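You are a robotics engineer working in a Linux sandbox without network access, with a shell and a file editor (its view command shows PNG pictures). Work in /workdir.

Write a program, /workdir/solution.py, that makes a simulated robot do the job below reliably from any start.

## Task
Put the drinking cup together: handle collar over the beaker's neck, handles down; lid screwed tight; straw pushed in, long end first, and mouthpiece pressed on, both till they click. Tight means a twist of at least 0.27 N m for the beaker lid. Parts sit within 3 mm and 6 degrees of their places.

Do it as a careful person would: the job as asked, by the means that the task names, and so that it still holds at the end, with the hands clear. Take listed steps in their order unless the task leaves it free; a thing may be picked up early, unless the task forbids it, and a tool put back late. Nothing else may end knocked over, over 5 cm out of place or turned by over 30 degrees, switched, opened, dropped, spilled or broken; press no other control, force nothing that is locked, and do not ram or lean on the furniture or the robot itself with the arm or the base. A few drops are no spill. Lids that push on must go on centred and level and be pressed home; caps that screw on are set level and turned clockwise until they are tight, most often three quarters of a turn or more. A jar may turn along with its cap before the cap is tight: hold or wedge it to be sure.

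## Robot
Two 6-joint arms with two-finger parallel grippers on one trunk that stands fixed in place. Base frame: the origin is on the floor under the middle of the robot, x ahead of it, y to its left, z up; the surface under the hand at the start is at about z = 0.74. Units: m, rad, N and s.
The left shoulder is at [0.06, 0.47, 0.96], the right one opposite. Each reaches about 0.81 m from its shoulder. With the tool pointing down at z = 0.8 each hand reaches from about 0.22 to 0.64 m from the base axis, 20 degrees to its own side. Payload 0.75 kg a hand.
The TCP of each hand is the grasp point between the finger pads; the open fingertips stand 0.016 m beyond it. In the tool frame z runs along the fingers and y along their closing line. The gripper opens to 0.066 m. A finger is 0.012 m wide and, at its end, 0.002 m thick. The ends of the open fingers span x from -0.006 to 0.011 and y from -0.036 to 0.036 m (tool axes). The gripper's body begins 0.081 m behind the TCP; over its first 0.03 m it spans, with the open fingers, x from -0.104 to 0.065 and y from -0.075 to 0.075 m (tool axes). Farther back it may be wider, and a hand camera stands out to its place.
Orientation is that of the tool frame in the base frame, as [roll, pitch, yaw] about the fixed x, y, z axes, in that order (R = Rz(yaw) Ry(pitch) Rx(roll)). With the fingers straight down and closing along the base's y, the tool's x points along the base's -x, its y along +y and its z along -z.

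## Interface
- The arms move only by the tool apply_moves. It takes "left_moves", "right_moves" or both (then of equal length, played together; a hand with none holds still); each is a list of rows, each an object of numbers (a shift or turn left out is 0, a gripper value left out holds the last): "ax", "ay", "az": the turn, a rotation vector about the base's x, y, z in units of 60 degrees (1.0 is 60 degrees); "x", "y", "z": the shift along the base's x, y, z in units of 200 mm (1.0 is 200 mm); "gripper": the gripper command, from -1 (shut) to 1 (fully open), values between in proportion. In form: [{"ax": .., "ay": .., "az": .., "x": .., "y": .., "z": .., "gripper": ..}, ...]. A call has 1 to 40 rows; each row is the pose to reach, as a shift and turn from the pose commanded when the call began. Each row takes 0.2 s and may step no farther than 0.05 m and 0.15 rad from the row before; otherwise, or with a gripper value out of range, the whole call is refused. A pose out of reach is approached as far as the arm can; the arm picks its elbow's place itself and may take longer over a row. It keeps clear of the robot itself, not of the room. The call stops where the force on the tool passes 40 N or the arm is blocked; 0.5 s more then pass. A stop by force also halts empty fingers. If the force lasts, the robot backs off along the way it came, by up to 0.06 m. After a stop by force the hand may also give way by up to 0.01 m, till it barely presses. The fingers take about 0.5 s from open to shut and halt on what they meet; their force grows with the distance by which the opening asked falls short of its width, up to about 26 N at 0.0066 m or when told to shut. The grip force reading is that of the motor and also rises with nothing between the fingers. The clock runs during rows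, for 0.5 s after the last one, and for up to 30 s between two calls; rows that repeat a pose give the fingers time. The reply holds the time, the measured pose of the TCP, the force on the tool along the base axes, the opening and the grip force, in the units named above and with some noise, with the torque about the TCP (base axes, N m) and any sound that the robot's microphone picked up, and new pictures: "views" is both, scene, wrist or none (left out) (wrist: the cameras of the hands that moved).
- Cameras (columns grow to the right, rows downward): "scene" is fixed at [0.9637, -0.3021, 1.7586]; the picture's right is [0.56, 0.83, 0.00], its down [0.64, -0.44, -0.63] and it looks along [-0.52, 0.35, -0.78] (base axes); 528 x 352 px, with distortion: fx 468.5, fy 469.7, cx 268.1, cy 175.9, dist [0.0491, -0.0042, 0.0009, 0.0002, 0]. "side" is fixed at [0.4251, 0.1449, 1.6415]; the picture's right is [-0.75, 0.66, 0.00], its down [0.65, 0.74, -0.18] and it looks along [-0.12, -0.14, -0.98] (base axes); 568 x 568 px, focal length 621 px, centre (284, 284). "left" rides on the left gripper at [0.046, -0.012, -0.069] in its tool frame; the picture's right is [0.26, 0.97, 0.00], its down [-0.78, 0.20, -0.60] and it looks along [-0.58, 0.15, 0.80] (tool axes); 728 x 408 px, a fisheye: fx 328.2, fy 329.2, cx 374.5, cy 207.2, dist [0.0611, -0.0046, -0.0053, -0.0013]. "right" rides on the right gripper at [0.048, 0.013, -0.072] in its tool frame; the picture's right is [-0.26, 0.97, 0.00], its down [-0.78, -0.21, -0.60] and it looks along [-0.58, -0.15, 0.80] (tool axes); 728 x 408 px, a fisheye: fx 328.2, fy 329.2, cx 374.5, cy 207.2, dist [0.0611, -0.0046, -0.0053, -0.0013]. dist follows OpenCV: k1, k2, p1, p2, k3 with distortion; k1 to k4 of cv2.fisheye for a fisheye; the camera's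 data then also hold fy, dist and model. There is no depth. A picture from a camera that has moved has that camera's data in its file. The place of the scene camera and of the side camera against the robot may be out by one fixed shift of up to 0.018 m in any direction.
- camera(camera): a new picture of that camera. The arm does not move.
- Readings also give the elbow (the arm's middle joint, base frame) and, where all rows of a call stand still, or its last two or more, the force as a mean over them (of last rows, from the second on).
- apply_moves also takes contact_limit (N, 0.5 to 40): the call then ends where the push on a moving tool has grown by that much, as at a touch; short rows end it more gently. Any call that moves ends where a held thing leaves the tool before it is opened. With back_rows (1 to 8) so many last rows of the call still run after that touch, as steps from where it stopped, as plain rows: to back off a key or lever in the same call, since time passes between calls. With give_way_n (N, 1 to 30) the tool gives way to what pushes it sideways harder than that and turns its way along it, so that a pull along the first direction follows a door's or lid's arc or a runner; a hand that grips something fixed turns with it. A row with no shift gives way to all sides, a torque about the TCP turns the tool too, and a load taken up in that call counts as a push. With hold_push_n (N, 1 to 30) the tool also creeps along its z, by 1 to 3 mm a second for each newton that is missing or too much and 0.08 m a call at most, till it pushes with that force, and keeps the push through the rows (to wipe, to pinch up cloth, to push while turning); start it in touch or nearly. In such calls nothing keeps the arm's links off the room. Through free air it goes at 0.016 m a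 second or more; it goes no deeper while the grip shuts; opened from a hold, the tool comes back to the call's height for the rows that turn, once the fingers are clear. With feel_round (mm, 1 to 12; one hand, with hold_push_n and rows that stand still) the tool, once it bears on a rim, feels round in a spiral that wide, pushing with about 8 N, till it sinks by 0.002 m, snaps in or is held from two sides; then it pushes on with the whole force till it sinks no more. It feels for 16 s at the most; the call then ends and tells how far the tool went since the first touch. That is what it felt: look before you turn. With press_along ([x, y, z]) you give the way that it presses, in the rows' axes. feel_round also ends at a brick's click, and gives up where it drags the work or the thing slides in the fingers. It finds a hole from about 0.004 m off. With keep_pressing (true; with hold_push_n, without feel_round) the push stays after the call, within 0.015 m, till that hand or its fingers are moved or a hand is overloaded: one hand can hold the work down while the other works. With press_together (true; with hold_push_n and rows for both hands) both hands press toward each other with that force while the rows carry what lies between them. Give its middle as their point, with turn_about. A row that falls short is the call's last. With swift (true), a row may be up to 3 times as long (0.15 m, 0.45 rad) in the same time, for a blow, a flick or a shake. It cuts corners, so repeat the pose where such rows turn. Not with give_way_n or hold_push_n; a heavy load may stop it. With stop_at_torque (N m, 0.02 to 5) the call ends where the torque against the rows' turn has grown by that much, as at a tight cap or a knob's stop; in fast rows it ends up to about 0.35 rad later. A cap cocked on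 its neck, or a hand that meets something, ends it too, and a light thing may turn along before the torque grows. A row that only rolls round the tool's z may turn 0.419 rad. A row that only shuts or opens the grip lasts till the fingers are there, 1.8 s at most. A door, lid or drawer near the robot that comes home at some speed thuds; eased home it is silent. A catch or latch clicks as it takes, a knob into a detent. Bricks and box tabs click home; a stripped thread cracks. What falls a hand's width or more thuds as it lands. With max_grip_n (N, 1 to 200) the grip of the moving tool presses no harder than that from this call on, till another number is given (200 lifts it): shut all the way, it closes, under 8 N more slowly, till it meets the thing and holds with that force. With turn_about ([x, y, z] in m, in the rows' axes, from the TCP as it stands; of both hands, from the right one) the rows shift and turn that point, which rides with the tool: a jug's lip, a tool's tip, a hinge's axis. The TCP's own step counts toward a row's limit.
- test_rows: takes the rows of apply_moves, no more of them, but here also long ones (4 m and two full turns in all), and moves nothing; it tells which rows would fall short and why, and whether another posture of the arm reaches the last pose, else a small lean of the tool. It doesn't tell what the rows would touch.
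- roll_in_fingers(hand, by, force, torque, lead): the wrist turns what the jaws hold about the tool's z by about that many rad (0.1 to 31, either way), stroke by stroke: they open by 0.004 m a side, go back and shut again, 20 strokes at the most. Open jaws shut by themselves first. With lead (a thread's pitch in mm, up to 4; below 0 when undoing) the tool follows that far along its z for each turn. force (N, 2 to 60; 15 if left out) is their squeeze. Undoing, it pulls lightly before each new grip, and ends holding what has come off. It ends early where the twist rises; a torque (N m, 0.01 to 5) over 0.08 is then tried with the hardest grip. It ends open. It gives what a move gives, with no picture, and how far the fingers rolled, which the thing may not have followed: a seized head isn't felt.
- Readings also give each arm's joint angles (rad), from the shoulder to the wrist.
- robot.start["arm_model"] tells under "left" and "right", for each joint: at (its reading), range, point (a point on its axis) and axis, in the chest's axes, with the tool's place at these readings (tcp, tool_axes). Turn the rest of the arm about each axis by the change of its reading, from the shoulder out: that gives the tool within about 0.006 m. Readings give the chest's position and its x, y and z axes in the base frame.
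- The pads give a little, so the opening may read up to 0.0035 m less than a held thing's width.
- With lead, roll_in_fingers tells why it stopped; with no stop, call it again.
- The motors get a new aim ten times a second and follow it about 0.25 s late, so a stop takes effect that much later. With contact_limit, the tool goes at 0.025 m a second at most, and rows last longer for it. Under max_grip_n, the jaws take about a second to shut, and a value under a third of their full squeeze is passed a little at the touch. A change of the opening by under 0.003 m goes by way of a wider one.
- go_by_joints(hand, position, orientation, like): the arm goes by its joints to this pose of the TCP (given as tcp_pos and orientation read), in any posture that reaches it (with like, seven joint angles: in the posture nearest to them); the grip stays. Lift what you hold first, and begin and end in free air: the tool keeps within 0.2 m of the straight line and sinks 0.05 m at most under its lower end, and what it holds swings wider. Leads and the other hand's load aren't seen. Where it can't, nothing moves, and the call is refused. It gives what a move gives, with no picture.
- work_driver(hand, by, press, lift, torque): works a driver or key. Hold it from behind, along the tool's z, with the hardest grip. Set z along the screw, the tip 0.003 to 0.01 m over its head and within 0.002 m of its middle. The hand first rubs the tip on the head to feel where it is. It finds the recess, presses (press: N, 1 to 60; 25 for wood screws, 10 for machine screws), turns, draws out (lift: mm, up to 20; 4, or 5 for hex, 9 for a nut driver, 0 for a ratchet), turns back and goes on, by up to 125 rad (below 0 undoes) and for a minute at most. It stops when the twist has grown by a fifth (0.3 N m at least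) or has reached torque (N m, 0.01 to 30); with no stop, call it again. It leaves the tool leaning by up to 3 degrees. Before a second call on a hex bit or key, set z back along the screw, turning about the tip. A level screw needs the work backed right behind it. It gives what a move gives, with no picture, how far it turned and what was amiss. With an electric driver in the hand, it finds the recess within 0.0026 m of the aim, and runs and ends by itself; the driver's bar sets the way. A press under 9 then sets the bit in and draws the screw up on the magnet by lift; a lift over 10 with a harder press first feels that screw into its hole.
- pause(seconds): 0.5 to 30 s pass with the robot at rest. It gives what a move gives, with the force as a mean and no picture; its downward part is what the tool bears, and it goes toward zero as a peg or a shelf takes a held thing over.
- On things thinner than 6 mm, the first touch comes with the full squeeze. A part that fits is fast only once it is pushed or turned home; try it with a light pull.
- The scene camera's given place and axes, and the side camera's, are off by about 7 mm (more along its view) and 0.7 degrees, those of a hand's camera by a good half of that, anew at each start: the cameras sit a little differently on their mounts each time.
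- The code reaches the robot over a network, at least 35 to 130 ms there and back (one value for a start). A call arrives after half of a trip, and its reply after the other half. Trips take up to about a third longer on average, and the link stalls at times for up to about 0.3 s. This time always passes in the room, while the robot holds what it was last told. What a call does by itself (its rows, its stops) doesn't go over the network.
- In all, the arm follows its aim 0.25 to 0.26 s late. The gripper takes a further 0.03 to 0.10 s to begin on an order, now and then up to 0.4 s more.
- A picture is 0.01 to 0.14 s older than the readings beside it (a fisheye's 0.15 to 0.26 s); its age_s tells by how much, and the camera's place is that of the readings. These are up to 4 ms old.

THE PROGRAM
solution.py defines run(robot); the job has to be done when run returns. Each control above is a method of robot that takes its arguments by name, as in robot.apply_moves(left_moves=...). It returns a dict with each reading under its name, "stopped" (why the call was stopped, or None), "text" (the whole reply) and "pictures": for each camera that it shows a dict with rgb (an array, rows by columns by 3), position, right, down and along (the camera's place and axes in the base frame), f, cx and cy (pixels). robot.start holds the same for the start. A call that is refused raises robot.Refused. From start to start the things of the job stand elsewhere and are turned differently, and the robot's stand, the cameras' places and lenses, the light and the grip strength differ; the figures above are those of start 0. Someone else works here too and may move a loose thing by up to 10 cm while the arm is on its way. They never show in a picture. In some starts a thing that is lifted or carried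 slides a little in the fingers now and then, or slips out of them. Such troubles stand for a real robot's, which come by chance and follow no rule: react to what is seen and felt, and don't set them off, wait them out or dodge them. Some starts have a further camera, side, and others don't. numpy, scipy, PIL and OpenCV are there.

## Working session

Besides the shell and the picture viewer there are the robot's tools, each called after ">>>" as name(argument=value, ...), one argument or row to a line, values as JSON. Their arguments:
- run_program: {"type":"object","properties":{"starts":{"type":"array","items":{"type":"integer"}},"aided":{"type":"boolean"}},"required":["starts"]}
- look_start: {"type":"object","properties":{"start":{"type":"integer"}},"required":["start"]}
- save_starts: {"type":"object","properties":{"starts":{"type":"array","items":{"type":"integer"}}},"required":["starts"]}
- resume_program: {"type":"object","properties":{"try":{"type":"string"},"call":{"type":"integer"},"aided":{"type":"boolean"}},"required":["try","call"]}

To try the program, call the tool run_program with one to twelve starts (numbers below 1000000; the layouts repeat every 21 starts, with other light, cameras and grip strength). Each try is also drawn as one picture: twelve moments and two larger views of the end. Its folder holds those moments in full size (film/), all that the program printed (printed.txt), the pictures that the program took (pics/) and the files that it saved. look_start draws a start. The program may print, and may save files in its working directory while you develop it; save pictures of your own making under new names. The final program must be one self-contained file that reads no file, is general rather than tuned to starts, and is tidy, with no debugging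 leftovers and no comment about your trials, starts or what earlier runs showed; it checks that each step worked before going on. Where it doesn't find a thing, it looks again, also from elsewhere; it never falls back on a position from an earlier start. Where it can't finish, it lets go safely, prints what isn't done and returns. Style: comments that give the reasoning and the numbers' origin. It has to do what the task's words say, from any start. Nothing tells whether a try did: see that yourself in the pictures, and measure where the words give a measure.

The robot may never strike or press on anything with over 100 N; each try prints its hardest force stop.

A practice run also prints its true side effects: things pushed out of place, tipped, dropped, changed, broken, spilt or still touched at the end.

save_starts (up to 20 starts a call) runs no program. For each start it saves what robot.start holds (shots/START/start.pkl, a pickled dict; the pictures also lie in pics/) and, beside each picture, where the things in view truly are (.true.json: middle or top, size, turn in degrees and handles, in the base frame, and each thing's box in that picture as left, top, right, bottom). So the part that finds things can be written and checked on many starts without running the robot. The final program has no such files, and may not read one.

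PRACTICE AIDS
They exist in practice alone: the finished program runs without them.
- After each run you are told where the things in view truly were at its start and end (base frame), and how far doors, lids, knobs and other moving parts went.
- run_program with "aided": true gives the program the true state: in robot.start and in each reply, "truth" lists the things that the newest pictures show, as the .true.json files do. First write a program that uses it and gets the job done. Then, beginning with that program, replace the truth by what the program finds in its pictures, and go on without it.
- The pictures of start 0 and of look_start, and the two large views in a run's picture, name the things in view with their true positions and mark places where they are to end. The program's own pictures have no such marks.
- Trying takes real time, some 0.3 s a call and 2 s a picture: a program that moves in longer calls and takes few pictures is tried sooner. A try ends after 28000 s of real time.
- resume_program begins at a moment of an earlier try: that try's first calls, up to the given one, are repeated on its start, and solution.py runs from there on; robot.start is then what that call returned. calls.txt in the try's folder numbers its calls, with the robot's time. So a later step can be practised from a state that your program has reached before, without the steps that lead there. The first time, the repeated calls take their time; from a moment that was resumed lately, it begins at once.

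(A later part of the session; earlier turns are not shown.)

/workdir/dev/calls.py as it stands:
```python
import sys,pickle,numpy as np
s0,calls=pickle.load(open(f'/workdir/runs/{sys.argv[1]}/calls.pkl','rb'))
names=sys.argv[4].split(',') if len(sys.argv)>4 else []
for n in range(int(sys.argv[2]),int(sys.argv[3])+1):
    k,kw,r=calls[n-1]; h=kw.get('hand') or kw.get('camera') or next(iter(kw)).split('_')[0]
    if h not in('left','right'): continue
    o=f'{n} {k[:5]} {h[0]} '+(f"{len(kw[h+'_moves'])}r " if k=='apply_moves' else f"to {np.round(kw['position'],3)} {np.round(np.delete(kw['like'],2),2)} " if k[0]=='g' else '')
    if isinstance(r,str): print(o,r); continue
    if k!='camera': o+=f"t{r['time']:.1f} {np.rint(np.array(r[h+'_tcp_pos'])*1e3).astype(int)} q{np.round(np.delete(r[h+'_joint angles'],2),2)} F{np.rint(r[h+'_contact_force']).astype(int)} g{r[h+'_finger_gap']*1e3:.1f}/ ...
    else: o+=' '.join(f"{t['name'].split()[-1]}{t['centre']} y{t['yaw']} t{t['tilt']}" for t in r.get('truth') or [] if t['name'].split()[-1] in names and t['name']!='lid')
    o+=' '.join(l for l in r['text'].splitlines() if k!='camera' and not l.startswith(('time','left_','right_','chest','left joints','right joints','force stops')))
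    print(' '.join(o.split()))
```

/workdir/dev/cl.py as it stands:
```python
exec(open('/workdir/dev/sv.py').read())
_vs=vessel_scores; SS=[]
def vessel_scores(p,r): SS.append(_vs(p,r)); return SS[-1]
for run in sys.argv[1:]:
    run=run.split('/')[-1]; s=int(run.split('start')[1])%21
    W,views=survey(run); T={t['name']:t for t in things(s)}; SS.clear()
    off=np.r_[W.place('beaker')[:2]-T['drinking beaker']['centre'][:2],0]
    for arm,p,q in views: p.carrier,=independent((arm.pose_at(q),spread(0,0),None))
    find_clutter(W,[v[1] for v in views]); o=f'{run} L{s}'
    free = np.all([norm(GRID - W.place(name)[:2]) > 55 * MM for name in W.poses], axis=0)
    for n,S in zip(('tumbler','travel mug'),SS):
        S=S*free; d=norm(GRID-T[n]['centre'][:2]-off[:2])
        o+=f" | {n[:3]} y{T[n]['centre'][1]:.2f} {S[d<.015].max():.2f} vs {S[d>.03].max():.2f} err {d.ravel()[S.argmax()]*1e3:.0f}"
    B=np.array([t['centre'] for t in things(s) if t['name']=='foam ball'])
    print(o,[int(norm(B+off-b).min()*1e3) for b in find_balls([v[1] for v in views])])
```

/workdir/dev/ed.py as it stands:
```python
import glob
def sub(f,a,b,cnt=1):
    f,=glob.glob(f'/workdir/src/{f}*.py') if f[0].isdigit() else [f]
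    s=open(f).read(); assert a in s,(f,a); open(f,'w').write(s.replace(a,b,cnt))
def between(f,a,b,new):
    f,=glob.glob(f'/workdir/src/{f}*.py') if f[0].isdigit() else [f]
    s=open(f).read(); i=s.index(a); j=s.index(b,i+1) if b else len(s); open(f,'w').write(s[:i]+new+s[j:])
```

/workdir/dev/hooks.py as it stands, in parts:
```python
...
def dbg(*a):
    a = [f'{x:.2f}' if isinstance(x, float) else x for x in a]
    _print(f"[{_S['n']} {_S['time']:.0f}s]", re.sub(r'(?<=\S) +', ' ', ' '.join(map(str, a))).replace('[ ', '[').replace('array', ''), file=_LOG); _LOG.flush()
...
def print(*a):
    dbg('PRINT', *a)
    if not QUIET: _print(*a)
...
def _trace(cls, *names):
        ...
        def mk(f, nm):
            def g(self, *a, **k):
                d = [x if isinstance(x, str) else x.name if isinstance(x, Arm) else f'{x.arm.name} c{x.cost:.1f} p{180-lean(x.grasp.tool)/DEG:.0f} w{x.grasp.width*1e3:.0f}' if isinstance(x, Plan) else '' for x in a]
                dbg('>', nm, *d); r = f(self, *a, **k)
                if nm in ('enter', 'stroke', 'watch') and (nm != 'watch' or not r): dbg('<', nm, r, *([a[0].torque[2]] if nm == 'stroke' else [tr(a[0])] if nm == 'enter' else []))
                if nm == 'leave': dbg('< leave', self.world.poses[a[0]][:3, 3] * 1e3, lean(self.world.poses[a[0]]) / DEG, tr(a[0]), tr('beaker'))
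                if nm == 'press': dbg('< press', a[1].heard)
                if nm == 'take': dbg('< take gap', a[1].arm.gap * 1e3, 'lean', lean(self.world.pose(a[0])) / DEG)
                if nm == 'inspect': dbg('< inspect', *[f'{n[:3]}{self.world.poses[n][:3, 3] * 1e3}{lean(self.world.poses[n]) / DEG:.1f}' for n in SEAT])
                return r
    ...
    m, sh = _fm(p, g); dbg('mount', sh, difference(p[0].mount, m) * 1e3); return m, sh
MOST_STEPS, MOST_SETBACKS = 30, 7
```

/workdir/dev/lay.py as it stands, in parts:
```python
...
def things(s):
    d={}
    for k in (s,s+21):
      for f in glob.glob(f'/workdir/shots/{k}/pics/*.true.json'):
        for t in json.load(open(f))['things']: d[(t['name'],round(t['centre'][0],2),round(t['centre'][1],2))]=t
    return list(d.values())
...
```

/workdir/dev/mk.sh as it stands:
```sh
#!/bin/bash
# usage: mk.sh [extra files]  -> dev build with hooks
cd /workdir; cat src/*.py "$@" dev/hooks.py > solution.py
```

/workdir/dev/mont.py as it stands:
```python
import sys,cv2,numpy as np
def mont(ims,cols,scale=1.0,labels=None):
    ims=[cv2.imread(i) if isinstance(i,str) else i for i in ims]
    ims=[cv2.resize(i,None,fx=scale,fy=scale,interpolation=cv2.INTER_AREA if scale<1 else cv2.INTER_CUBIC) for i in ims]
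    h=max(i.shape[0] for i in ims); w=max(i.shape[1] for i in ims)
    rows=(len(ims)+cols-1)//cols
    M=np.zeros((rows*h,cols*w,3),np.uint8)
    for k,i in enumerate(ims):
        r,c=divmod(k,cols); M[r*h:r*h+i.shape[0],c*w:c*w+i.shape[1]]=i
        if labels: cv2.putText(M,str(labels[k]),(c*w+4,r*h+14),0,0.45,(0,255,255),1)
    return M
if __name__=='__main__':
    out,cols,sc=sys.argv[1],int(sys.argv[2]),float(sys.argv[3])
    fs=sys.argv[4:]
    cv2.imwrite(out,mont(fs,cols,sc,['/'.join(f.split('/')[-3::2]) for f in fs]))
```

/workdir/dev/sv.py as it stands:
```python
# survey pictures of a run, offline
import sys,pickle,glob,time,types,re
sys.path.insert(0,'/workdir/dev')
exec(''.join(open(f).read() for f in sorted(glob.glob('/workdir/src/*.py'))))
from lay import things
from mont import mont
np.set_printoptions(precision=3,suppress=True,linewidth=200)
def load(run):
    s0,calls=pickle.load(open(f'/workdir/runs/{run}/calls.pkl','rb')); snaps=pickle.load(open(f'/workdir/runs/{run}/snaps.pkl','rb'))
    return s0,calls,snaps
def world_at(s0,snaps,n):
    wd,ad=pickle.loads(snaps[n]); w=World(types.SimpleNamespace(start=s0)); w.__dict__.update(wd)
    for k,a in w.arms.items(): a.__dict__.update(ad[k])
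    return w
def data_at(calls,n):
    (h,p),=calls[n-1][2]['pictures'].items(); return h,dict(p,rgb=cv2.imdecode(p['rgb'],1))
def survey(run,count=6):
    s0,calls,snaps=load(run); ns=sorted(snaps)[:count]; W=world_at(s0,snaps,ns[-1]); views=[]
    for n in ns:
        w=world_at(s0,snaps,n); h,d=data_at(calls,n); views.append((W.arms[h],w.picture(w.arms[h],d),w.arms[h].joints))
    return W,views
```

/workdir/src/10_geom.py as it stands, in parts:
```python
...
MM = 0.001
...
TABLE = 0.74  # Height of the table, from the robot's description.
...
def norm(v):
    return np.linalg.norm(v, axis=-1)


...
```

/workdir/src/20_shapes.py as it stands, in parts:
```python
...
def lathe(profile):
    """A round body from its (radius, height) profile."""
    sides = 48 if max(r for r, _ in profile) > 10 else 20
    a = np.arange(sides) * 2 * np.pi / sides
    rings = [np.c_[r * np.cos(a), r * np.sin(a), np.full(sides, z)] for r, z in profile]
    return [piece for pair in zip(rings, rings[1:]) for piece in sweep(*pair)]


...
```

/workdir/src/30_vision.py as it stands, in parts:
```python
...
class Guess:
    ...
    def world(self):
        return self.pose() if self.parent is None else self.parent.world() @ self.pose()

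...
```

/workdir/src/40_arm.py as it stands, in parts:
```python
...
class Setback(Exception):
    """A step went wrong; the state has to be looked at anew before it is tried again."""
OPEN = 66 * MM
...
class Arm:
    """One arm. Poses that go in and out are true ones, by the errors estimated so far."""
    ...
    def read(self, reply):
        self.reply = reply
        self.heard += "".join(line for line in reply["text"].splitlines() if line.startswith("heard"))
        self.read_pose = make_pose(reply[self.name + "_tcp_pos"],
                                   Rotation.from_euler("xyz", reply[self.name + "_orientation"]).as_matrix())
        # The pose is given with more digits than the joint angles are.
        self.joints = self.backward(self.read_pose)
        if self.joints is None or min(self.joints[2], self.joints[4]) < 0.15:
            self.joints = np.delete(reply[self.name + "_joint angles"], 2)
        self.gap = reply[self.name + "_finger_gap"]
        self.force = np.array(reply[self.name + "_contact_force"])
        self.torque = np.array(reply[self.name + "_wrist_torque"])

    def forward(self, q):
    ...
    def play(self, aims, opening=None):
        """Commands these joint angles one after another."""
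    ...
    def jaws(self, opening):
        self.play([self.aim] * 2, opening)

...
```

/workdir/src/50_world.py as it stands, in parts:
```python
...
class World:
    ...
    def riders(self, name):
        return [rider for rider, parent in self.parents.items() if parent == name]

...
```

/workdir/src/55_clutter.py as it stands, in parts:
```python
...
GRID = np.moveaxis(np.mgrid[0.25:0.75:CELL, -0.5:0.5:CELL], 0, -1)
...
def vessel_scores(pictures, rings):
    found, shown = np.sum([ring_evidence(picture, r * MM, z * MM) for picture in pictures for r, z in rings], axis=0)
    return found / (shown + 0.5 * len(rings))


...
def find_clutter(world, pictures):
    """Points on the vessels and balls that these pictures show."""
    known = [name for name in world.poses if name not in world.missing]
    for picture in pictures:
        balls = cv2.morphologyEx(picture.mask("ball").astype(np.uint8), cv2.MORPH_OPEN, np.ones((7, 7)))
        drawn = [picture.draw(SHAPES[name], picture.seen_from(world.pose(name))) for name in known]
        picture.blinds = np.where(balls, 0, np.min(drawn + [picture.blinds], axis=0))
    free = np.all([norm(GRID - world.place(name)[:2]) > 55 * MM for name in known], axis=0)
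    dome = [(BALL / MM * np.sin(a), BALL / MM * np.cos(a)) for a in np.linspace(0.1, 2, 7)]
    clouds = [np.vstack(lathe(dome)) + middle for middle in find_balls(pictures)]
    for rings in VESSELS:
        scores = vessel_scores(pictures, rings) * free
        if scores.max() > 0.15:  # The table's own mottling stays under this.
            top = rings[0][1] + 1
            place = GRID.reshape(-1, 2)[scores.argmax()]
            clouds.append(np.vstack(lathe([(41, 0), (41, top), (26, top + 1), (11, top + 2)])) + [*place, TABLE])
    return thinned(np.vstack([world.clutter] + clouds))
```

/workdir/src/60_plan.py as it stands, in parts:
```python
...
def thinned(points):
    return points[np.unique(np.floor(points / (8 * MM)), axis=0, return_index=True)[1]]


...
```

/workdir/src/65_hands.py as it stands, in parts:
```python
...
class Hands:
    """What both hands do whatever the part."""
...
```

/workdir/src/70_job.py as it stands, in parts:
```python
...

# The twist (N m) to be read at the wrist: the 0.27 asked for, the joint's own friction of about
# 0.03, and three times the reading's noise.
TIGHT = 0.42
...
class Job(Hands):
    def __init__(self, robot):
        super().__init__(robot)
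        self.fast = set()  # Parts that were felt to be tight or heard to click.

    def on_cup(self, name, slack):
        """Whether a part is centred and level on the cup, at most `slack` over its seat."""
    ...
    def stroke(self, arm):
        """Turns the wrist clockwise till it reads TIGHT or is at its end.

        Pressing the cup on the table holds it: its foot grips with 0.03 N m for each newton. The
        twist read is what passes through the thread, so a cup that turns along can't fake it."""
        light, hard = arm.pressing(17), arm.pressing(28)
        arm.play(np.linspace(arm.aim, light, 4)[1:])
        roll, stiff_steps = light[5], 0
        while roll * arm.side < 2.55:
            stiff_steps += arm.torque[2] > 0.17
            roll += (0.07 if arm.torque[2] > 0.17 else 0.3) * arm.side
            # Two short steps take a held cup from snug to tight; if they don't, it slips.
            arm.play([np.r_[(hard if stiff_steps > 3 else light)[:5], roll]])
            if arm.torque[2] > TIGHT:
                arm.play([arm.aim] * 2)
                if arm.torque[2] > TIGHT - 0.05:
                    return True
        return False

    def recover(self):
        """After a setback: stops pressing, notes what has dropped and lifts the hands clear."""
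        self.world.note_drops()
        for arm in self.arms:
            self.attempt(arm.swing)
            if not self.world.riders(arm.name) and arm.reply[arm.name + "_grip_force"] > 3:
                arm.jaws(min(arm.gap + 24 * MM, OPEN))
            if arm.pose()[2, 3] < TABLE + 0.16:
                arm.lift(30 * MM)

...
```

>>> run_program(
  starts=[4,7,8,15,19,20],
  aided=true,
)

```text
start 4: the program ran to its end; ended at 366 s after 271 calls; force stops 0; side effects: none; picture: runs/016_start4/film.png
truly, at the start (base frame, m): drinking beaker middle [0.424, 0.068, 0.789], turned 36.0 degrees; handle collar middle [0.579, 0.093, 0.771], turned -94.0 degrees; beaker lid middle [0.388, 0.232, 0.753], turned 62.0 degrees; valve straw middle [0.48, -0.082, 0.808], turned -91.0 degrees; mouthpiece middle [0.479, -0.126, 0.778], turned -91.0 degrees; straw holder middle [0.48, -0.104, 0.756], turned -91.0 degrees; foam ball middle [0.476, -0.201, 0.772], turned -87.0 degrees; second target rod middle [0.552, -0.196, 0.774], turned to -0.0 degrees (shut 0.0, open 8.0); foam ball middle [0.641, -0.087, 0.772], turned -83.0 degrees; lid middle [0.58, 0.33, 0.9], turned -60.0 degrees; tumbler middle [0.445, 0.33, 0.786], turned -90.0 degrees; foam ball middle [0.508, -0.392, 0.773], turned -75.0 degrees; first target rod middle [0.701, -0.08, 0.774], turned to -0.0 degrees (shut 0.0, open 8.0); travel mug middle [0.58, 0.33, 0.816], turned -60.0 degrees; fifth target rod middle [0.567, -0.377, 0.774], turned to 0.0 degrees (shut 0.0, open 8.0)
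truly, at the end (base frame, m): drinking beaker middle [0.42, 0.07, 0.789], turned 34.0 degrees; handle collar middle [0.42, 0.071, 0.793], turned -90.0 degrees; beaker lid middle [0.42, 0.07, 0.837], turned -136.0 degrees; valve straw middle [0.42, 0.07, 0.824], turned -115.0 degrees; mouthpiece middle [0.42, 0.07, 0.893], turned -15.0 degrees; tumbler middle [0.445, 0.33, 0.786], turned -90.0 degrees; lid middle [0.58, 0.33, 0.9], turned -60.0 degrees; foam ball middle [0.476, -0.201, 0.772], turned -87.0 degrees; foam ball middle [0.508, -0.392, 0.773], turned -75.0 degrees; wooden peg middle [0.43, 0.5, 0.77], turned -90.0 degrees; travel mug middle [0.58, 0.33, 0.816], turned -60.0 degrees; second target rod middle [0.552, -0.196, 0.774], turned to -0.0 degrees (shut 0.0, open 8.0); fifth target rod middle [0.567, -0.377, 0.774], turned to 0.0 degrees (shut 0.0, open 8.0); straw holder middle [0.481, -0.105, 0.756], turned -90.0 degrees; wooden peg middle [0.43, 0.57, 0.77], turned -90.0 degrees; wooden peg middle [0.564, 0.482, 0.776], turned -90.0 degrees
truly, parts that move: second target rod turns from 0 (shut) to 8 (open) degrees: -0 at the start, -0 to -0 on the way, -0 at the end; first target rod turns from 0 (shut) to 8 (open) degrees: -0 at the start, -0 to -0 on the way, -0 at the end; fifth target rod turns from 0 (shut) to 8 (open) degrees: 0 at the start, 0 to 0 on the way, 0 at the end; seventh target button slides from 0 (shut) to 3 (open) mm: -0 at the start, -0 to -0 on the way, -0 at the end; sixth target button slides from 0 (shut) to 3 (open) mm: -0 at the start, -0 to -0 on the way, -0 at the end; fourth target rod turns from 0 (shut) to 8 (open) degrees: 0 at the start, 0 to 0 on the way, 0 at the end; second servo bracket turns from -1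 (shut) to 90 (open) degrees: -1.2 at the start, -1.2 to -1.2 on the way, -1.2 at the end; fifth servo bracket turns from -1 (shut) to 90 (open) degrees: -1.4 at the start, -1.4 to -1.4 on the way, -1.4 at the end

start 7: the program ran to its end; ended at 361 s after 273 calls; force stops 0; side effects: none; picture: runs/016_start7/film.png
truly, at the start (base frame, m): drinking beaker middle [0.428, 0.056, 0.789], turned 4.0 degrees; handle collar middle [0.587, 0.193, 0.771], turned -38.0 degrees; beaker lid middle [0.445, 0.17, 0.753], turned 11.0 degrees; valve straw middle [0.308, 0.017, 0.808], turned -69.0 degrees; mouthpiece middle [0.324, -0.024, 0.778], turned -69.0 degrees; straw holder middle [0.316, -0.003, 0.756], turned -69.0 degrees; lid middle [0.58, 0.33, 0.9], turned -60.0 degrees; tumbler middle [0.445, 0.33, 0.786], turned -90.0 degrees; foam ball middle [0.476, -0.201, 0.772], turned -87.0 degrees; travel mug middle [0.58, 0.33, 0.816], turned -60.0 degrees; second target rod middle [0.552, -0.196, 0.774], turned to -0.0 degrees (shut 0.0, open 8.0)
truly, at the end (base frame, m): drinking beaker middle [0.425, 0.06, 0.789], turned 2.0 degrees; handle collar middle [0.425, 0.059, 0.793], turned 27.0 degrees; beaker lid middle [0.425, 0.06, 0.837], turned -180.0 degrees; valve straw middle [0.425, 0.06, 0.824], turned 11.0 degrees; mouthpiece middle [0.425, 0.06, 0.893], turned -75.0 degrees; tumbler middle [0.445, 0.33, 0.786], turned -90.0 degrees; lid middle [0.58, 0.33, 0.9], turned -60.0 degrees; foam ball middle [0.476, -0.201, 0.772], turned -87.0 degrees; foam ball middle [0.508, -0.392, 0.773], turned -75.0 degrees; wooden peg middle [0.43, 0.5, 0.77], turned -90.0 degrees; travel mug middle [0.58, 0.33, 0.816], turned -60.0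 degrees; second target rod middle [0.552, -0.196, 0.774], turned to -0.0 degrees (shut 0.0, open 8.0); fifth target rod middle [0.567, -0.377, 0.774], turned to 0.0 degrees (shut 0.0, open 8.0); wooden peg middle [0.43, 0.57, 0.77], turned -90.0 degrees; straw holder middle [0.316, -0.003, 0.756], turned -69.0 degrees; wooden peg middle [0.564, 0.482, 0.776], turned -90.0 degrees
truly, parts that move: second target rod turns from 0 (shut) to 8 (open) degrees: -0 at the start, -0 to -0 on the way, -0 at the end; first target rod turns from 0 (shut) to 8 (open) degrees: -0 at the start, -0 to -0 on the way, -0 at the end; fifth target rod turns from 0 (shut) to 8 (open) degrees: 0 at the start, 0 to 0 on the way, 0 at the end; fourth target rod turns from 0 (shut) to 8 (open) degrees: 0 at the start, 0 to 0 on the way, 0 at the end; sixth target button slides from 0 (shut) to 3 (open) mm: -0 at the start, -0 to -0 on the way, -0 at the end; speed dial turns from -40 (shut) to 40 (open) degrees: 40 at the start, 40 to 40 on the way, 40 at the end; fifth target button slides from 0 (shut) to 3 (open) mm: -0 at the start, -0 to -0 on the way, -0 at the end; fifth servo bracket turns from -1 (shut) to 90 (open) degrees: -1.4 at the start, -1.4 to -1.4 on the way, -1.4 at the end

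start 8: the program ran to its end; ended at 368 s after 275 calls; force stops 0; side effects: none; picture: runs/016_start8/film.png
truly, at the start (base frame, m): drinking beaker middle [0.456, 0.035, 0.789], turned 170.0 degrees; handle collar middle [0.567, 0.1, 0.771], turned -78.0 degrees; beaker lid middle [0.466, 0.152, 0.753], turned -14.0 degrees; valve straw middle [0.415, -0.067, 0.808], turned -103.0 degrees; mouthpiece middle [0.405, -0.11, 0.778], turned -103.0 degrees; straw holder middle [0.41, -0.089, 0.756], turned -103.0 degrees; lid middle [0.58, 0.33, 0.9], turned -60.0 degrees; foam ball middle [0.476, -0.201, 0.772], turned -87.0 degrees; tumbler middle [0.445, 0.33, 0.786], turned -90.0 degrees; travel mug middle [0.58, 0.33, 0.816], turned -60.0 degrees; second target rod middle [0.552, -0.196, 0.774], turned to -0.0 degrees (shut 0.0, open 8.0); foam ball middle [0.641, -0.087, 0.772], turned -83.0 degrees; wooden peg middle [0.43, 0.5, 0.77], turned -90.0 degrees; foam ball middle [0.508, -0.392, 0.773], turned -75.0 degrees; fifth target rod middle [0.567, -0.377, 0.774], turned to 0.0 degrees (shut 0.0, open 8.0); wooden peg middle [0.564, 0.482, 0.776], turned -90.0 degrees
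truly, at the end (base frame, m): drinking beaker middle [0.313, 0.023, 0.789], turned 158.0 degrees; handle collar middle [0.313, 0.023, 0.793], turned -78.0 degrees; beaker lid middle [0.313, 0.023, 0.837], turned 158.0 degrees; valve straw middle [0.313, 0.023, 0.824], turned -127.0 degrees; mouthpiece middle [0.313, 0.023, 0.893], turned -101.0 degrees; tumbler middle [0.445, 0.33, 0.786], turned -90.0 degrees; lid middle [0.58, 0.33, 0.9], turned -60.0 degrees; foam ball middle [0.476, -0.201, 0.772], turned -87.0 degrees; foam ball middle [0.508, -0.392, 0.773], turned -75.0 degrees; wooden peg middle [0.43, 0.5, 0.77], turned -90.0 degrees; travel mug middle [0.58, 0.33, 0.816], turned -60.0 degrees; straw holder middle [0.411, -0.089, 0.756], turned -102.0 degrees; second target rod middle [0.552, -0.196, 0.774], turned to -0.0 degrees (shut 0.0, open 8.0); fifth target rod middle [0.567, -0.377, 0.774], turned to 0.0 degrees (shut 0.0, open 8.0); wooden peg middle [0.43, 0.57, 0.77], turned -90.0 degrees; foam ball middle [0.464, -0.588, 0.77], turned -53.0 degrees
truly, parts that move: second target rod turns from 0 (shut) to 8 (open) degrees: -0 at the start, -0 to -0 on the way, -0 at the end; fifth target rod turns from 0 (shut) to 8 (open) degrees: 0 at the start, 0 to 0 on the way, 0 at the end; first target rod turns from 0 (shut) to 8 (open) degrees: -0 at the start, -0 to -0 on the way, -0 at the end; fourth target rod turns from 0 (shut) to 8 (open) degrees: 0 at the start, 0 to 0 on the way, 0 at the end; seventh target button slides from 0 (shut) to 3 (open) mm: -0 at the start, -0 to -0 on the way, -0 at the end

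start 15: the program ran to its end; ended at 334 s after 266 calls; force stops 0; side effects: none; picture: runs/016_start15/film.png
truly, at the start (base frame, m): drinking beaker middle [0.353, 0.016, 0.789], turned -173.0 degrees; handle collar middle [0.604, 0.085, 0.771], turned 19.0 degrees; beaker lid middle [0.448, 0.173, 0.753], turned -8.0 degrees; valve straw middle [0.469, -0.068, 0.808], turned -81.0 degrees; mouthpiece middle [0.476, -0.112, 0.778], turned -81.0 degrees; foam ball middle [0.476, -0.201, 0.772], turned -87.0 degrees; straw holder middle [0.472, -0.09, 0.756], turned -81.0 degrees; tumbler middle [0.445, 0.33, 0.786], turned -90.0 degrees; second target rod middle [0.552, -0.196, 0.774], turned to -0.0 degrees (shut 0.0, open 8.0); lid middle [0.58, 0.33, 0.9], turned -60.0 degrees
truly, at the end (base frame, m): drinking beaker middle [0.348, 0.018, 0.789], turned 179.0 degrees; handle collar middle [0.349, 0.018, 0.793], turned 10.0 degrees; beaker lid middle [0.348, 0.018, 0.837], turned 154.0 degrees; valve straw middle [0.348, 0.018, 0.824], turned -87.0 degrees; mouthpiece middle [0.348, 0.018, 0.893], turned -70.0 degrees; tumbler middle [0.445, 0.33, 0.786], turned -90.0 degrees; lid middle [0.58, 0.33, 0.9], turned -60.0 degrees; foam ball middle [0.476, -0.201, 0.772], turned -87.0 degrees; foam ball middle [0.508, -0.392, 0.773], turned -75.0 degrees; wooden peg middle [0.43, 0.5, 0.77], turned -90.0 degrees; travel mug middle [0.58, 0.33, 0.816], turned -60.0 degrees; second target rod middle [0.552, -0.196, 0.774], turned to -0.0 degrees (shut 0.0, open 8.0); fifth target rod middle [0.567, -0.377, 0.774], turned to 0.0 degrees (shut 0.0, open 8.0); straw holder middle [0.473, -0.09, 0.756], turned -81.0 degrees; wooden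 peg middle [0.43, 0.57, 0.77], turned -90.0 degrees; foam ball middle [0.465, -0.588, 0.77], turned -53.0 degrees
truly, parts that move: second target rod turns from 0 (shut) to 8 (open) degrees: -0 at the start, -0 to -0 on the way, -0 at the end; first target rod turns from 0 (shut) to 8 (open) degrees: -0 at the start, -0 to -0 on the way, -0 at the end; fifth target rod turns from 0 (shut) to 8 (open) degrees: 0 at the start, 0 to 0 on the way, 0 at the end; first servo bracket turns from -2 (shut) to 90 (open) degrees: -1.6 at the start, -1.6 to -1.6 on the way, -1.6 at the end; fourth target rod turns from 0 (shut) to 8 (open) degrees: 0 at the start, 0 to 0 on the way, 0 at the end; second servo bracket turns from -1 (shut) to 90 (open) degrees: -1.2 at the start, -1.2 to -1.2 on the way, -1.2 at the end

start 19: the program ran to its end; ended at 351 s after 264 calls; force stops 0; side effects: none; picture: runs/016_start19/film.png
truly, at the start (base frame, m): drinking beaker middle [0.36, -0.006, 0.789], turned -98.0 degrees; handle collar middle [0.508, 0.073, 0.771], turned -150.0 degrees; beaker lid middle [0.452, 0.187, 0.753], turned -77.0 degrees; valve straw middle [0.336, -0.096, 0.808], turned -65.0 degrees; mouthpiece middle [0.355, -0.136, 0.778], turned -65.0 degrees; straw holder middle [0.345, -0.116, 0.756], turned -65.0 degrees; foam ball middle [0.526, -0.251, 0.772], turned -87.0 degrees; tumbler middle [0.495, 0.28, 0.786], turned -90.0 degrees; lid middle [0.63, 0.28, 0.9], turned -60.0 degrees; second target rod middle [0.602, -0.246, 0.774], turned to -0.0 degrees (shut 0.0, open 8.0); travel mug middle [0.63, 0.28, 0.816], turned -60.0 degrees
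truly, at the end (base frame, m): drinking beaker middle [0.345, 0.001, 0.789], turned -131.0 degrees; handle collar middle [0.345, 0.0, 0.793], turned 131.0 degrees; beaker lid middle [0.345, 0.001, 0.837], turned 1.0 degrees; valve straw middle [0.345, 0.001, 0.824], turned 16.0 degrees; mouthpiece middle [0.345, 0.001, 0.893], turned -66.0 degrees; tumbler middle [0.495, 0.28, 0.786], turned -90.0 degrees; straw holder middle [0.345, -0.116, 0.756], turned -65.0 degrees; wooden peg middle [0.48, 0.45, 0.77], turned -90.0 degrees; foam ball middle [0.526, -0.251, 0.772], turned -87.0 degrees; lid middle [0.63, 0.28, 0.9], turned -60.0 degrees; wooden peg middle [0.48, 0.52, 0.77], turned -90.0 degrees; foam ball middle [0.558, -0.442, 0.773], turned -75.0 degrees; travel mug middle [0.63, 0.28, 0.816], turned -60.0 degrees; second target rod middle [0.602, -0.246, 0.774], turned to -0.0 degrees (shut 0.0, open 8.0); fifth target rod middle [0.617, -0.427, 0.774], turned to 0.0 degrees (shut 0.0, open 8.0)
truly, parts that move: second target rod turns from 0 (shut) to 8 (open) degrees: -0 at the start, -0 to -0 on the way, -0 at the end; first target rod turns from 0 (shut) to 8 (open) degrees: -0 at the start, -0 to -0 on the way, -0 at the end; fifth target rod turns from 0 (shut) to 8 (open) degrees: 0 at the start, 0 to 0 on the way, 0 at the end; fourth target rod turns from 0 (shut) to 8 (open) degrees: 0 at the start, 0 to 0 on the way, 0 at the end

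start 20: the program ran to its end; ended at 391 s after 292 calls; force stops 0; side effects: none; picture: runs/016_start20/film.png
truly, at the start (base frame, m): drinking beaker middle [0.45, 0.019, 0.789], turned -36.0 degrees; handle collar middle [0.631, 0.106, 0.771], turned 99.0 degrees; beaker lid middle [0.493, 0.206, 0.753], turned -103.0 degrees; valve straw middle [0.322, -0.037, 0.808], turned -123.0 degrees; mouthpiece middle [0.298, -0.074, 0.778], turned -123.0 degrees; straw holder middle [0.31, -0.056, 0.756], turned -123.0 degrees; foam ball middle [0.476, -0.201, 0.772], turned -87.0 degrees; second target rod middle [0.552, -0.196, 0.774], turned to -0.0 degrees (shut 0.0, open 8.0); foam ball middle [0.641, -0.087, 0.772], turned -83.0 degrees; tumbler middle [0.445, 0.33, 0.786], turned -90.0 degrees; lid middle [0.58, 0.33, 0.9], turned -60.0 degrees; foam ball middle [0.508, -0.392, 0.773], turned -75.0 degrees; first target rod middle [0.701, -0.08, 0.774], turned to -0.0 degrees (shut 0.0, open 8.0); fifth target rod middle [0.567, -0.377, 0.774], turned to 0.0 degrees (shut 0.0, open 8.0)
truly, at the end (base frame, m): drinking beaker middle [0.377, 0.065, 0.789], turned -38.0 degrees; handle collar middle [0.378, 0.064, 0.793], turned 71.0 degrees; beaker lid middle [0.377, 0.065, 0.837], turned 70.0 degrees; valve straw middle [0.377, 0.065, 0.824], turned -128.0 degrees; mouthpiece middle [0.377, 0.065, 0.893], turned -122.0 degrees; tumbler middle [0.445, 0.33, 0.786], turned -90.0 degrees; lid middle [0.58, 0.33, 0.9], turned -60.0 degrees; foam ball middle [0.476, -0.201, 0.772], turned -87.0 degrees; foam ball middle [0.508, -0.392, 0.773], turned -75.0 degrees; wooden peg middle [0.43, 0.5, 0.77], turned -90.0 degrees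; travel mug middle [0.58, 0.33, 0.816], turned -60.0 degrees; straw holder middle [0.31, -0.056, 0.756], turned -122.0 degrees; second target rod middle [0.552, -0.196, 0.774], turned to -0.0 degrees (shut 0.0, open 8.0); fifth target rod middle [0.567, -0.377, 0.774], turned to 0.0 degrees (shut 0.0, open 8.0); wooden peg middle [0.43, 0.57, 0.77], turned -90.0 degrees; wooden peg middle [0.564, 0.482, 0.776], turned -90.0 degrees
truly, parts that move: second target rod turns from 0 (shut) to 8 (open) degrees: -0 at the start, -0 to -0 on the way, -0 at the end; first target rod turns from 0 (shut) to 8 (open) degrees: -0 at the start, -0 to -0 on the way, -0 at the end; fifth target rod turns from 0 (shut) to 8 (open) degrees: 0 at the start, 0 to 0 on the way, 0 at the end; fourth target rod turns from 0 (shut) to 8 (open) degrees: 0 at the start, 0 to 0 on the way, 0 at the end; first servo bracket turns from -2 (shut) to 90 (open) degrees: -1.6 at the start, -1.6 to -1.6 on the way, -1.6 at the end; seventh target button slides from 0 (shut) to 3 (open) mm: -0 at the start, -0 to -0 on the way, -0 at the end
```

```bash
cd /workdir; cat > dev/ev.sh <<'E'
#!/bin/bash
# notable events of runs
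for d in /workdir/runs/$1*; do echo "== $(basename $d): $(grep -c '> take' $d/log.txt) takes, torque $(grep '< stroke' $d/log.txt | awk '{print $5,$6}' | tr '\n' ' ') snaps $(grep -c '< press heard' $d/log.txt)"; grep -E 'PRINT|REFUSED|enter False|set_down|press_again|> find|put_aside|Traceback|Error|TEXT|< watch' $d/log.txt | grep -vE 'stops so far|heard: snap$' | cut -c1-150 | head -${2:-10}; done
E
chmod +x dev/ev.sh; dev/ev.sh 016; OMP_NUM_THREADS=1 python3 dev/cl.py runs/015_start{5,13} runs/016*
```

```text
== 016_start15: 4 takes, torque False 0.08 True 0.41  snaps 2
== 016_start19: 5 takes, torque False 0.08 True 0.38  snaps 2
[62 86s] PRINT Setback: the lid isn't where it was
== 016_start20: 5 takes, torque False 0.07 True 0.38  snaps 2
[32 45s] > set_down beaker 
[94 124s] > find beaker
== 016_start4: 4 takes, torque False 0.08 True 0.39  snaps 2
== 016_start7: 4 takes, torque False 0.06 True 0.40  snaps 2
== 016_start8: 6 takes, torque False 0.13 True 0.40  snaps 2
[26 39s] PRINT Setback: the beaker isn't where it was
[29 43s] > find beaker
[41 58s] > set_down beaker 
015_start5 L5 | tum y0.23 0.32 vs 0.21 err 1 | tra y0.23 0.27 vs 0.17 err 4 [12, 1]
015_start13 L13 | tum y0.43 0.24 vs 0.15 err 12 | tra y0.43 0.13 vs 0.14 err 36 [6, 2, 3]
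016_start15 L15 | tum y0.33 0.27 vs 0.14 err 2 | tra y0.33 0.29 vs 0.14 err 6 [2, 1, 11]
016_start19 L19 | tum y0.28 0.32 vs 0.19 err 4 | tra y0.28 0.23 vs 0.21 err 6 [6, 198, 190]Traceback (most recent call last):
  File "/workdir/dev/cl.py", line 12, in <module>
    S=S*free; d=norm(GRID-T[n]['centre'][:2]-off[:2])
                          ~^^^
KeyError: 'travel mug'
```

```bash
cd /workdir && cat > dev/tq.py <<'E'
import sys,pickle,re,numpy as np
from scipy.spatial.transform import Rotation as R
for run in sys.argv[1:]:
    s0,calls=pickle.load(open(run+'/calls.pkl','rb')); L=open(run+'/log.txt').read()
    for a,h,b in re.findall(r'\[(\d+) \d+s\] > stroke (\w+)\n(?:.*\n)*?\[(\d+) \d+s\] < stroke',L):
        t=[-R.from_euler('xyz',c[2][h+'_orientation']).as_matrix()[:,2]@c[2][h+'_wrist_torque'] for c in calls[int(a):int(b)]]
        print(run.split('/')[-1],h[0],'grip',calls[int(b)-1][2][h+'_grip_force'],' '.join(str(int(round(x*100))) for x in t))
E
python3 dev/tq.py runs/016*; grep -E '^\[(8[0-9]|9[0-6]) ' runs/016_start20/log.txt | cut -c1-170
```

```text
016_start15 l grip 32.7 -2 8 8 13 10 12 5 11 13 15 10 13 8 8 11 8 10 5 8
016_start15 l grip 32.9 10 9 8 8 10 6 8 12 11 7 7 12 8 11 37 49 40
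016_start19 r grip 32.7 1 9 12 4 7 7 10 12 9 8 11 9 9 6 7 6 5 4 10
016_start19 r grip 32.5 -2 10 8 5 6 8 10 10 10 13 8 12 7 9 19 25 23 28 33 49 40
016_start20 l grip 20.5 -2 4 7 5 3 3 -1 3 3 8 5 6 2 4 1 3 5 4 5
016_start20 l grip 18.7 -2 4 4 4 5 3 0 1 2 3 0 5 6 3 38 44 32 47 38
016_start4 l grip 33.1 1 5 5 9 11 5 11 11 1 7 7 6 12 7 9 10 11 12 7
016_start4 l grip 33.1 0 9 6 10 8 9 5 3 3 10 8 5 6 6 45 38
016_start7 l grip 24.3 0 5 7 8 6 13 8 6 6 9 10 8 9 8 8 7 7 9 6
016_start7 l grip 24.3 -3 9 6 7 8 11 11 5 6 7 8 10 4 6 48 40
016_start8 l grip 20.0 0 14 9 11 11 3 13 9 15 11 12 7 6 9 13 5 14 11 13
016_start8 l grip 20.5 5 10 7 12 9 13 6 14 10 15 14 6 9 9 48 39
[82 106s] look lr bea 144/155[1 -1 0] col 295/303[1 0 0] lid 42/42[0 -3 0] hol 79/81[1 -1 -4] str 160/184[1 -1 0] 0.4s
[82 106s] < leave [-0.6 0.9 22.6] 0.30 col[379. 63.] y75 t0 z22 bea[379. 63.] y-34 t0 z0
[82 106s] > take lid left c0.1 p0 w62
[85 112s] look l col 38/62[0 -1 0] lid 268/268[1 -2 0] hol 0/4[1 -1 -4] 0.7s
[87 114s] look l col 33/53[0 -1 0] lid 286/293[1 -2 0] str 0/9[1 -2 0] 1.0s
[91 119s] look l col 8/8[0 -1 0] lid 323/335[1 -2 0] hol 0/7[1 -1 -4] 0.6s
[94 124s] look l lid 282/282[1 -1 1] mou 0/1[1 -2 0] MISSING {'beaker'} 1.4s
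[94 124s] < take gap 61.10 lean 0.49
[94 124s] > find beaker
[94 124s] > watch right 
[96 129s] look r bea 51/51[0 -2 0] col 102/105[0 -1 0] lid 35/35[0 -2 -2]t0/1 hol 89/89[0 -1 -4] str 55/59[0 -1 0] mou 29/29[0 -2 0]t0/1 0.7s
[96 129s] > fit lid left 
[96 129s] > park right
```

```bash
cd /workdir && grep -E 'stroke|< leave' runs/016_start19/log.txt | cut -c1-150; n=$(grep '< stroke True' runs/016_start19/log.txt | sed -E 's/\[([0-9]+).*/\1/'); python3 dev/calls.py 016_start19 $((n-21)) $((n-19)); python3 dev/calls.py 016_start19 $((n-8)) $((n+2)) beaker,lid
```

```text
[59 76s] < leave [0.3 1.1 22.9] 0.35 col[360. -5.] y163 t0 z22 bea[360. -6.] y-98 t0 z0
[99 129s] < leave [-0.2 -0.1 88.8] 0.36 lid[359. -6.] y-142 t0 z89 bea[359. -6.] y-98 t0 z0
[120 164s] > stroke right
[139 187s] < stroke False 0.08
[144 192s] < leave [-0.6 0.8 86.8] 0.98 lid[358. -7.] y-90 t0 z86 bea[358. -7.] y-101 t0 z0
[158 224s] > stroke right
[179 247s] < stroke True 0.38
[186 256s] < leave [-0.4 -0.2 84.7] 1.05 lid[344. 1.] y1 t0 z84 bea[344. 1.] y-131 t0 z0
[220 297s] < leave [0.5 0.1 18.6] 0.65 str[345. 1.] y16 t0 z18 bea[345. 1.] y-131 t0 z0
[258 335s] < leave [-0.3 -1.2 139.2] 0.65 mou[345. 1.] y-66 t0 z138 bea[345. 1.] y-131 t0 z0
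158 apply r 2r t223.6 [361 -14 850] q[ 0.98 0.86 0.92 0.01 1.43 -2.7 ] F[ -6 -10 0] g59.9/33
159 apply r 3r t224.8 [361 -14 850] q[ 0.98 0.85 0.93 0. 1.42 -2.7 ] F[ 6 8 27] g59.9/33
160 apply r 3r t226.0 [361 -14 850] q[ 0.98 0.85 0.93 0.01 1.42 -2.41] F[ 3 2 24] g59.7/33
171 apply r 3r t239.2 [360 -14 848] q[0.98 0.86 0.93 0.02 1.42 0.89] F[ 7 8 21] g59.7/33
172 apply r 3r t240.4 [360 -14 848] q[0.98 0.86 0.93 0.02 1.42 1.19] F[-5 -8 19] g59.7/33
173 apply r 3r t241.6 [359 -14 848] q[0.99 0.86 0.93 0.02 1.42 1.48] F[-2 -4 20] g59.7/34
174 apply r 3r t242.9 [352 -10 848] q[1. 0.86 0.93 0.02 1.43 1.78] F[-2 0 20] g59.7/32
175 apply r 1r t243.8 [350 -9 848] q[1. 0.86 0.93 0.02 1.43 1.84] F[-4 -2 18] g59.7/33
176 apply r 1r t244.6 [350 -8 848] q[1. 0.86 0.92 0.02 1.42 1.9 ] F[-6 -3 18] g59.7/33
177 apply r 1r t245.4 [349 -6 847] q[1.01 0.86 0.92 0.02 1.42 1.97] F[-4 -3 18] g59.7/33
178 apply r 1r t246.2 [348 -6 847] q[1.01 0.86 0.93 0.02 1.42 2.02] F[-2 3 32] g59.7/32
179 apply r 2r t247.2 [348 -6 847] q[1.01 0.86 0.93 0.02 1.42 2.03] F[-2 3 33] g59.7/32
180 camer l beaker[0.344, 0.002, 0.789] y-131.0 t0 lid[0.344, 0.002, 0.837] y1.0 t0
181 camer r beaker[0.344, 0.002, 0.789] y-131.0 t0 lid[0.344, 0.002, 0.837] y1.0 t0
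```

```bash
cd /workdir && python3 - <<'E'
exec(open('/workdir/dev/ed.py').read())
sub('/workdir/dev/cl.py',"SS.clear()","SS.clear(); T.setdefault('travel mug',{'centre':np.add(T['tumbler']['centre'],[.135,0,0])})")
sub('/workdir/dev/cl.py',"vs {S[d>.03].max():.2f} err","vs {S[d>.03].max():.2f}@{(GRID.reshape(-1,2)[(S*(d>.03)).argmax()]-T[n]['centre'][:2]).round(2)} err")
sub('/workdir/dev/cl.py',"B=np.array([t['centre'] for t in things(s) if t['name']=='foam ball'])","B=np.array([[.476,-.201,.772],[.641,-.087,.772],[.508,-.392,.772]])+T['tumbler']['centre']-[.445,.33,.786]")
E
OMP_NUM_THREADS=1 python3 dev/cl.py runs/014* runs/015_start{5,13,19} runs/016*; python3 dev/mont.py /tmp/a.png 2 0.9 runs/016_start19/ov/00{16,18}_left.jpg 2>&1 | tail -1; ls runs/016_start19/ov | head -7 | tr '\n' ' '
```

```text
014_start0 L0 | tum y0.33 0.23 vs 0.15@[0.08 0.17] err 2 | tra y0.33 0.26 vs 0.12@[-0.01 -0.67] err 5 [0, 6, 9]
014_start1 L1 | tum y0.23 0.27 vs 0.18@[0.09 0.15] err 0 | tra y0.23 0.29 vs 0.18@[-0.12  0.14] err 4 [10, 4]
014_start12 L12 | tum y0.33 0.29 vs 0.15@[0.08 0.1 ] err 7 | tra y0.33 0.30 vs 0.19@[ 0.02 -0.76] err 4 [3, 4, 6]
015_start5 L5 | tum y0.23 0.32 vs 0.21@[0.08 0.15] err 1 | tra y0.23 0.27 vs 0.17@[-0.12  0.16] err 4 [12, 1]
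015_start13 L13 | tum y0.43 0.24 vs 0.15@[ 0.12 -0.  ] err 12 | tra y0.43 0.13 vs 0.14@[-0.01 -0.03] err 36 [6, 2, 3]
015_start19 L19 | tum y0.28 0.33 vs 0.19@[0.02 0.16] err 4 | tra y0.28 0.24 vs 0.21@[-0.15  0.22] err 6 [1, 4, 5]
016_start15 L15 | tum y0.33 0.27 vs 0.14@[0.09 0.09] err 2 | tra y0.33 0.29 vs 0.14@[ 0.03 -0.75] err 6 [2, 1, 11]
016_start19 L19 | tum y0.28 0.32 vs 0.19@[0.03 0.16] err 4 | tra y0.28 0.23 vs 0.21@[-0.15  0.22] err 6 [6, 3, 7]
016_start20 L20 | tum y0.33 0.27 vs 0.14@[ 0.06 -0.71] err 3 | tra y0.33 0.31 vs 0.13@[-0.19 -0.07] err 6 [6, 0, 0]
016_start4 L4 | tum y0.33 0.24 vs 0.19@[0.09 0.1 ] err 3 | tra y0.33 0.26 vs 0.16@[-0.05  0.07] err 3 [7, 2, 1, 38]
016_start7 L7 | tum y0.33 0.26 vs 0.17@[ 0.3  -0.68] err 3 | tra y0.33 0.36 vs 0.14@[ 0.04 -0.  ] err 10 [7, 3, 10]
016_start8 L8 | tum y0.33 0.30 vs 0.18@[0.09 0.16] err 2 | tra y0.33 0.36 vs 0.18@[ 0.02 -0.8 ] err 6 [1, 0, 7]
0007_left.jpg 0014_right.jpg 0016_left.jpg 0018_left.jpg 0020_right.jpg 0022_right.jpg 0025_left.jpg 
```

View /tmp/a.png

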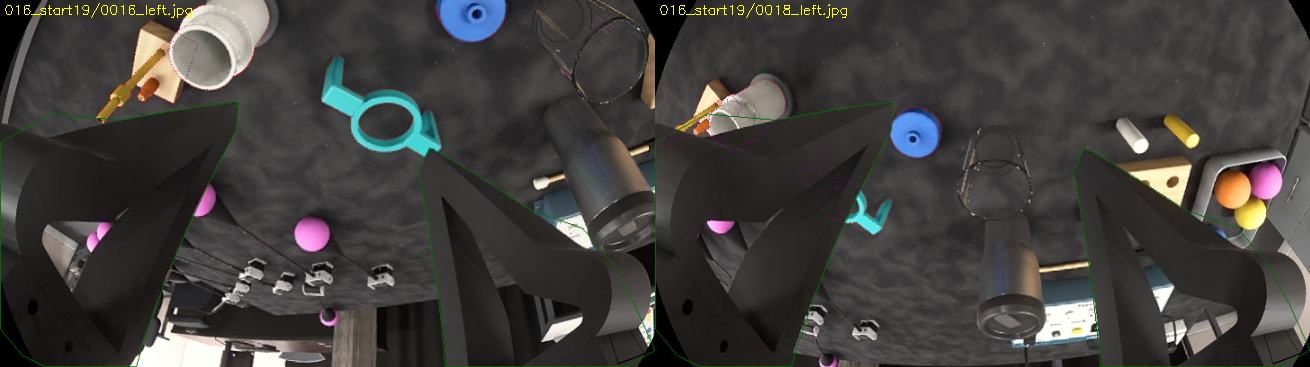

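```bash
cd /workdir && python3 - <<'E'
exec(open('/workdir/dev/ed.py').read())
between('55','        scores = vessel_scores(pictures, rings) * free','    return thinned(','''        scores, top = vessel_scores(pictures, rings) * free, rings[0][1] + 1
        # The table's own mottling stays under 0.15. A close runner-up is kept clear of as well.
        least = max(0.15, 0.8 * scores.max())
        while scores.max() > least:
            place = GRID.reshape(-1, 2)[scores.argmax()]
            clouds.append(np.vstack(lathe([(41, 0), (41, top), (26, top + 1), (11, top + 2)])) + [*place, TABLE])
            scores[norm(GRID - place) < 60 * MM] = 0
''')
between('70','# The twist (N m) to be read','MOST_STEPS','''TIGHT = 0.37  # N m beyond the wrist's friction: the 0.27 asked for, and three times the reading's noise.
''')
sub('70','''heard to click.
''','''heard to click.
        self.twists = {arm: [0.1] for arm in self.arms}  # Read while the lid still ran freely.
''')
between('70','        roll, stiff_steps = light[5], 0','    def recover(','''        roll, twist, stiff_steps = light[5], 0, 0
        while roll * arm.side < 2.55:
            stiff = twist > 0.12
            stiff_steps += stiff
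            roll += (0.07 if stiff else 0.3) * arm.side
            # Two short steps take a held cup from snug to tight; if they don't, it slips.
            arm.play([np.r_[(hard if stiff_steps > 2 else light)[:5], roll]])
            if not stiff:
                self.twists[arm].append(arm.twist)
            twist = arm.twist - min(np.median(self.twists[arm]), 0.2)
            if twist > TIGHT:
                arm.play([arm.aim] * 2)  # At rest the friction lets go, and the twist itself is left.
                if arm.twist > TIGHT - 0.03:
                    return True
        return False

''')
sub('40','''        self.force = np.array(reply[self.name + "_contact_force"])
        self.torque = np.array(reply[self.name + "_wrist_torque"])
''','''        self.squeeze = reply[self.name + "_grip_force"]
        self.twist = -self.read_pose[:3, 2] @ reply[self.name + "_wrist_torque"]  # Against turning clockwise.
''')
sub('70','arm.reply[arm.name + "_grip_force"] > 3','arm.squeeze > 3')
sub('/workdir/dev/hooks.py','a[0].torque[2]','a[0].twist')
E
cat > dev/drop.py <<'E'
# ---- practice only: drops each part once ----
DROPS = {'collar', 'lid', 'straw', 'mouthpiece', 'beaker'}
_follow = Arm.follow
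_init = Hands.__init__
def _init2(self, robot):
    _init(self, robot); Arm.world = self.world
    Arm.rng = np.random.default_rng(int(abs(sum(robot.start['left_tcp_pos'])) * 1e4))
    global MOST_STEPS, MOST_SETBACKS
    MOST_STEPS, MOST_SETBACKS = 50, 13
Hands.__init__ = _init2
def _follow2(self, poses, step):
    held = [n for n in self.world.riders(self.name) if n in DROPS]
    if held and len(poses) > 2:
        DROPS.discard(held[0]); k = min(int(self.rng.uniform(.2, 1.25) * len(poses)) + 1, len(poses))
        _follow(self, poses[:k], step); dbg('PRINT DROP', held[0], k, len(poses), self.world.place(held[0]) * 1e3)
        self.play([self.aim], min(self.gap + .005, OPEN)); self.jaws(0)
        raise Setback('dropped')
    _follow(self, poses, step)
Arm.follow = _follow2
E
dev/mk.sh dev/drop.py
```

```text
(no output)
```

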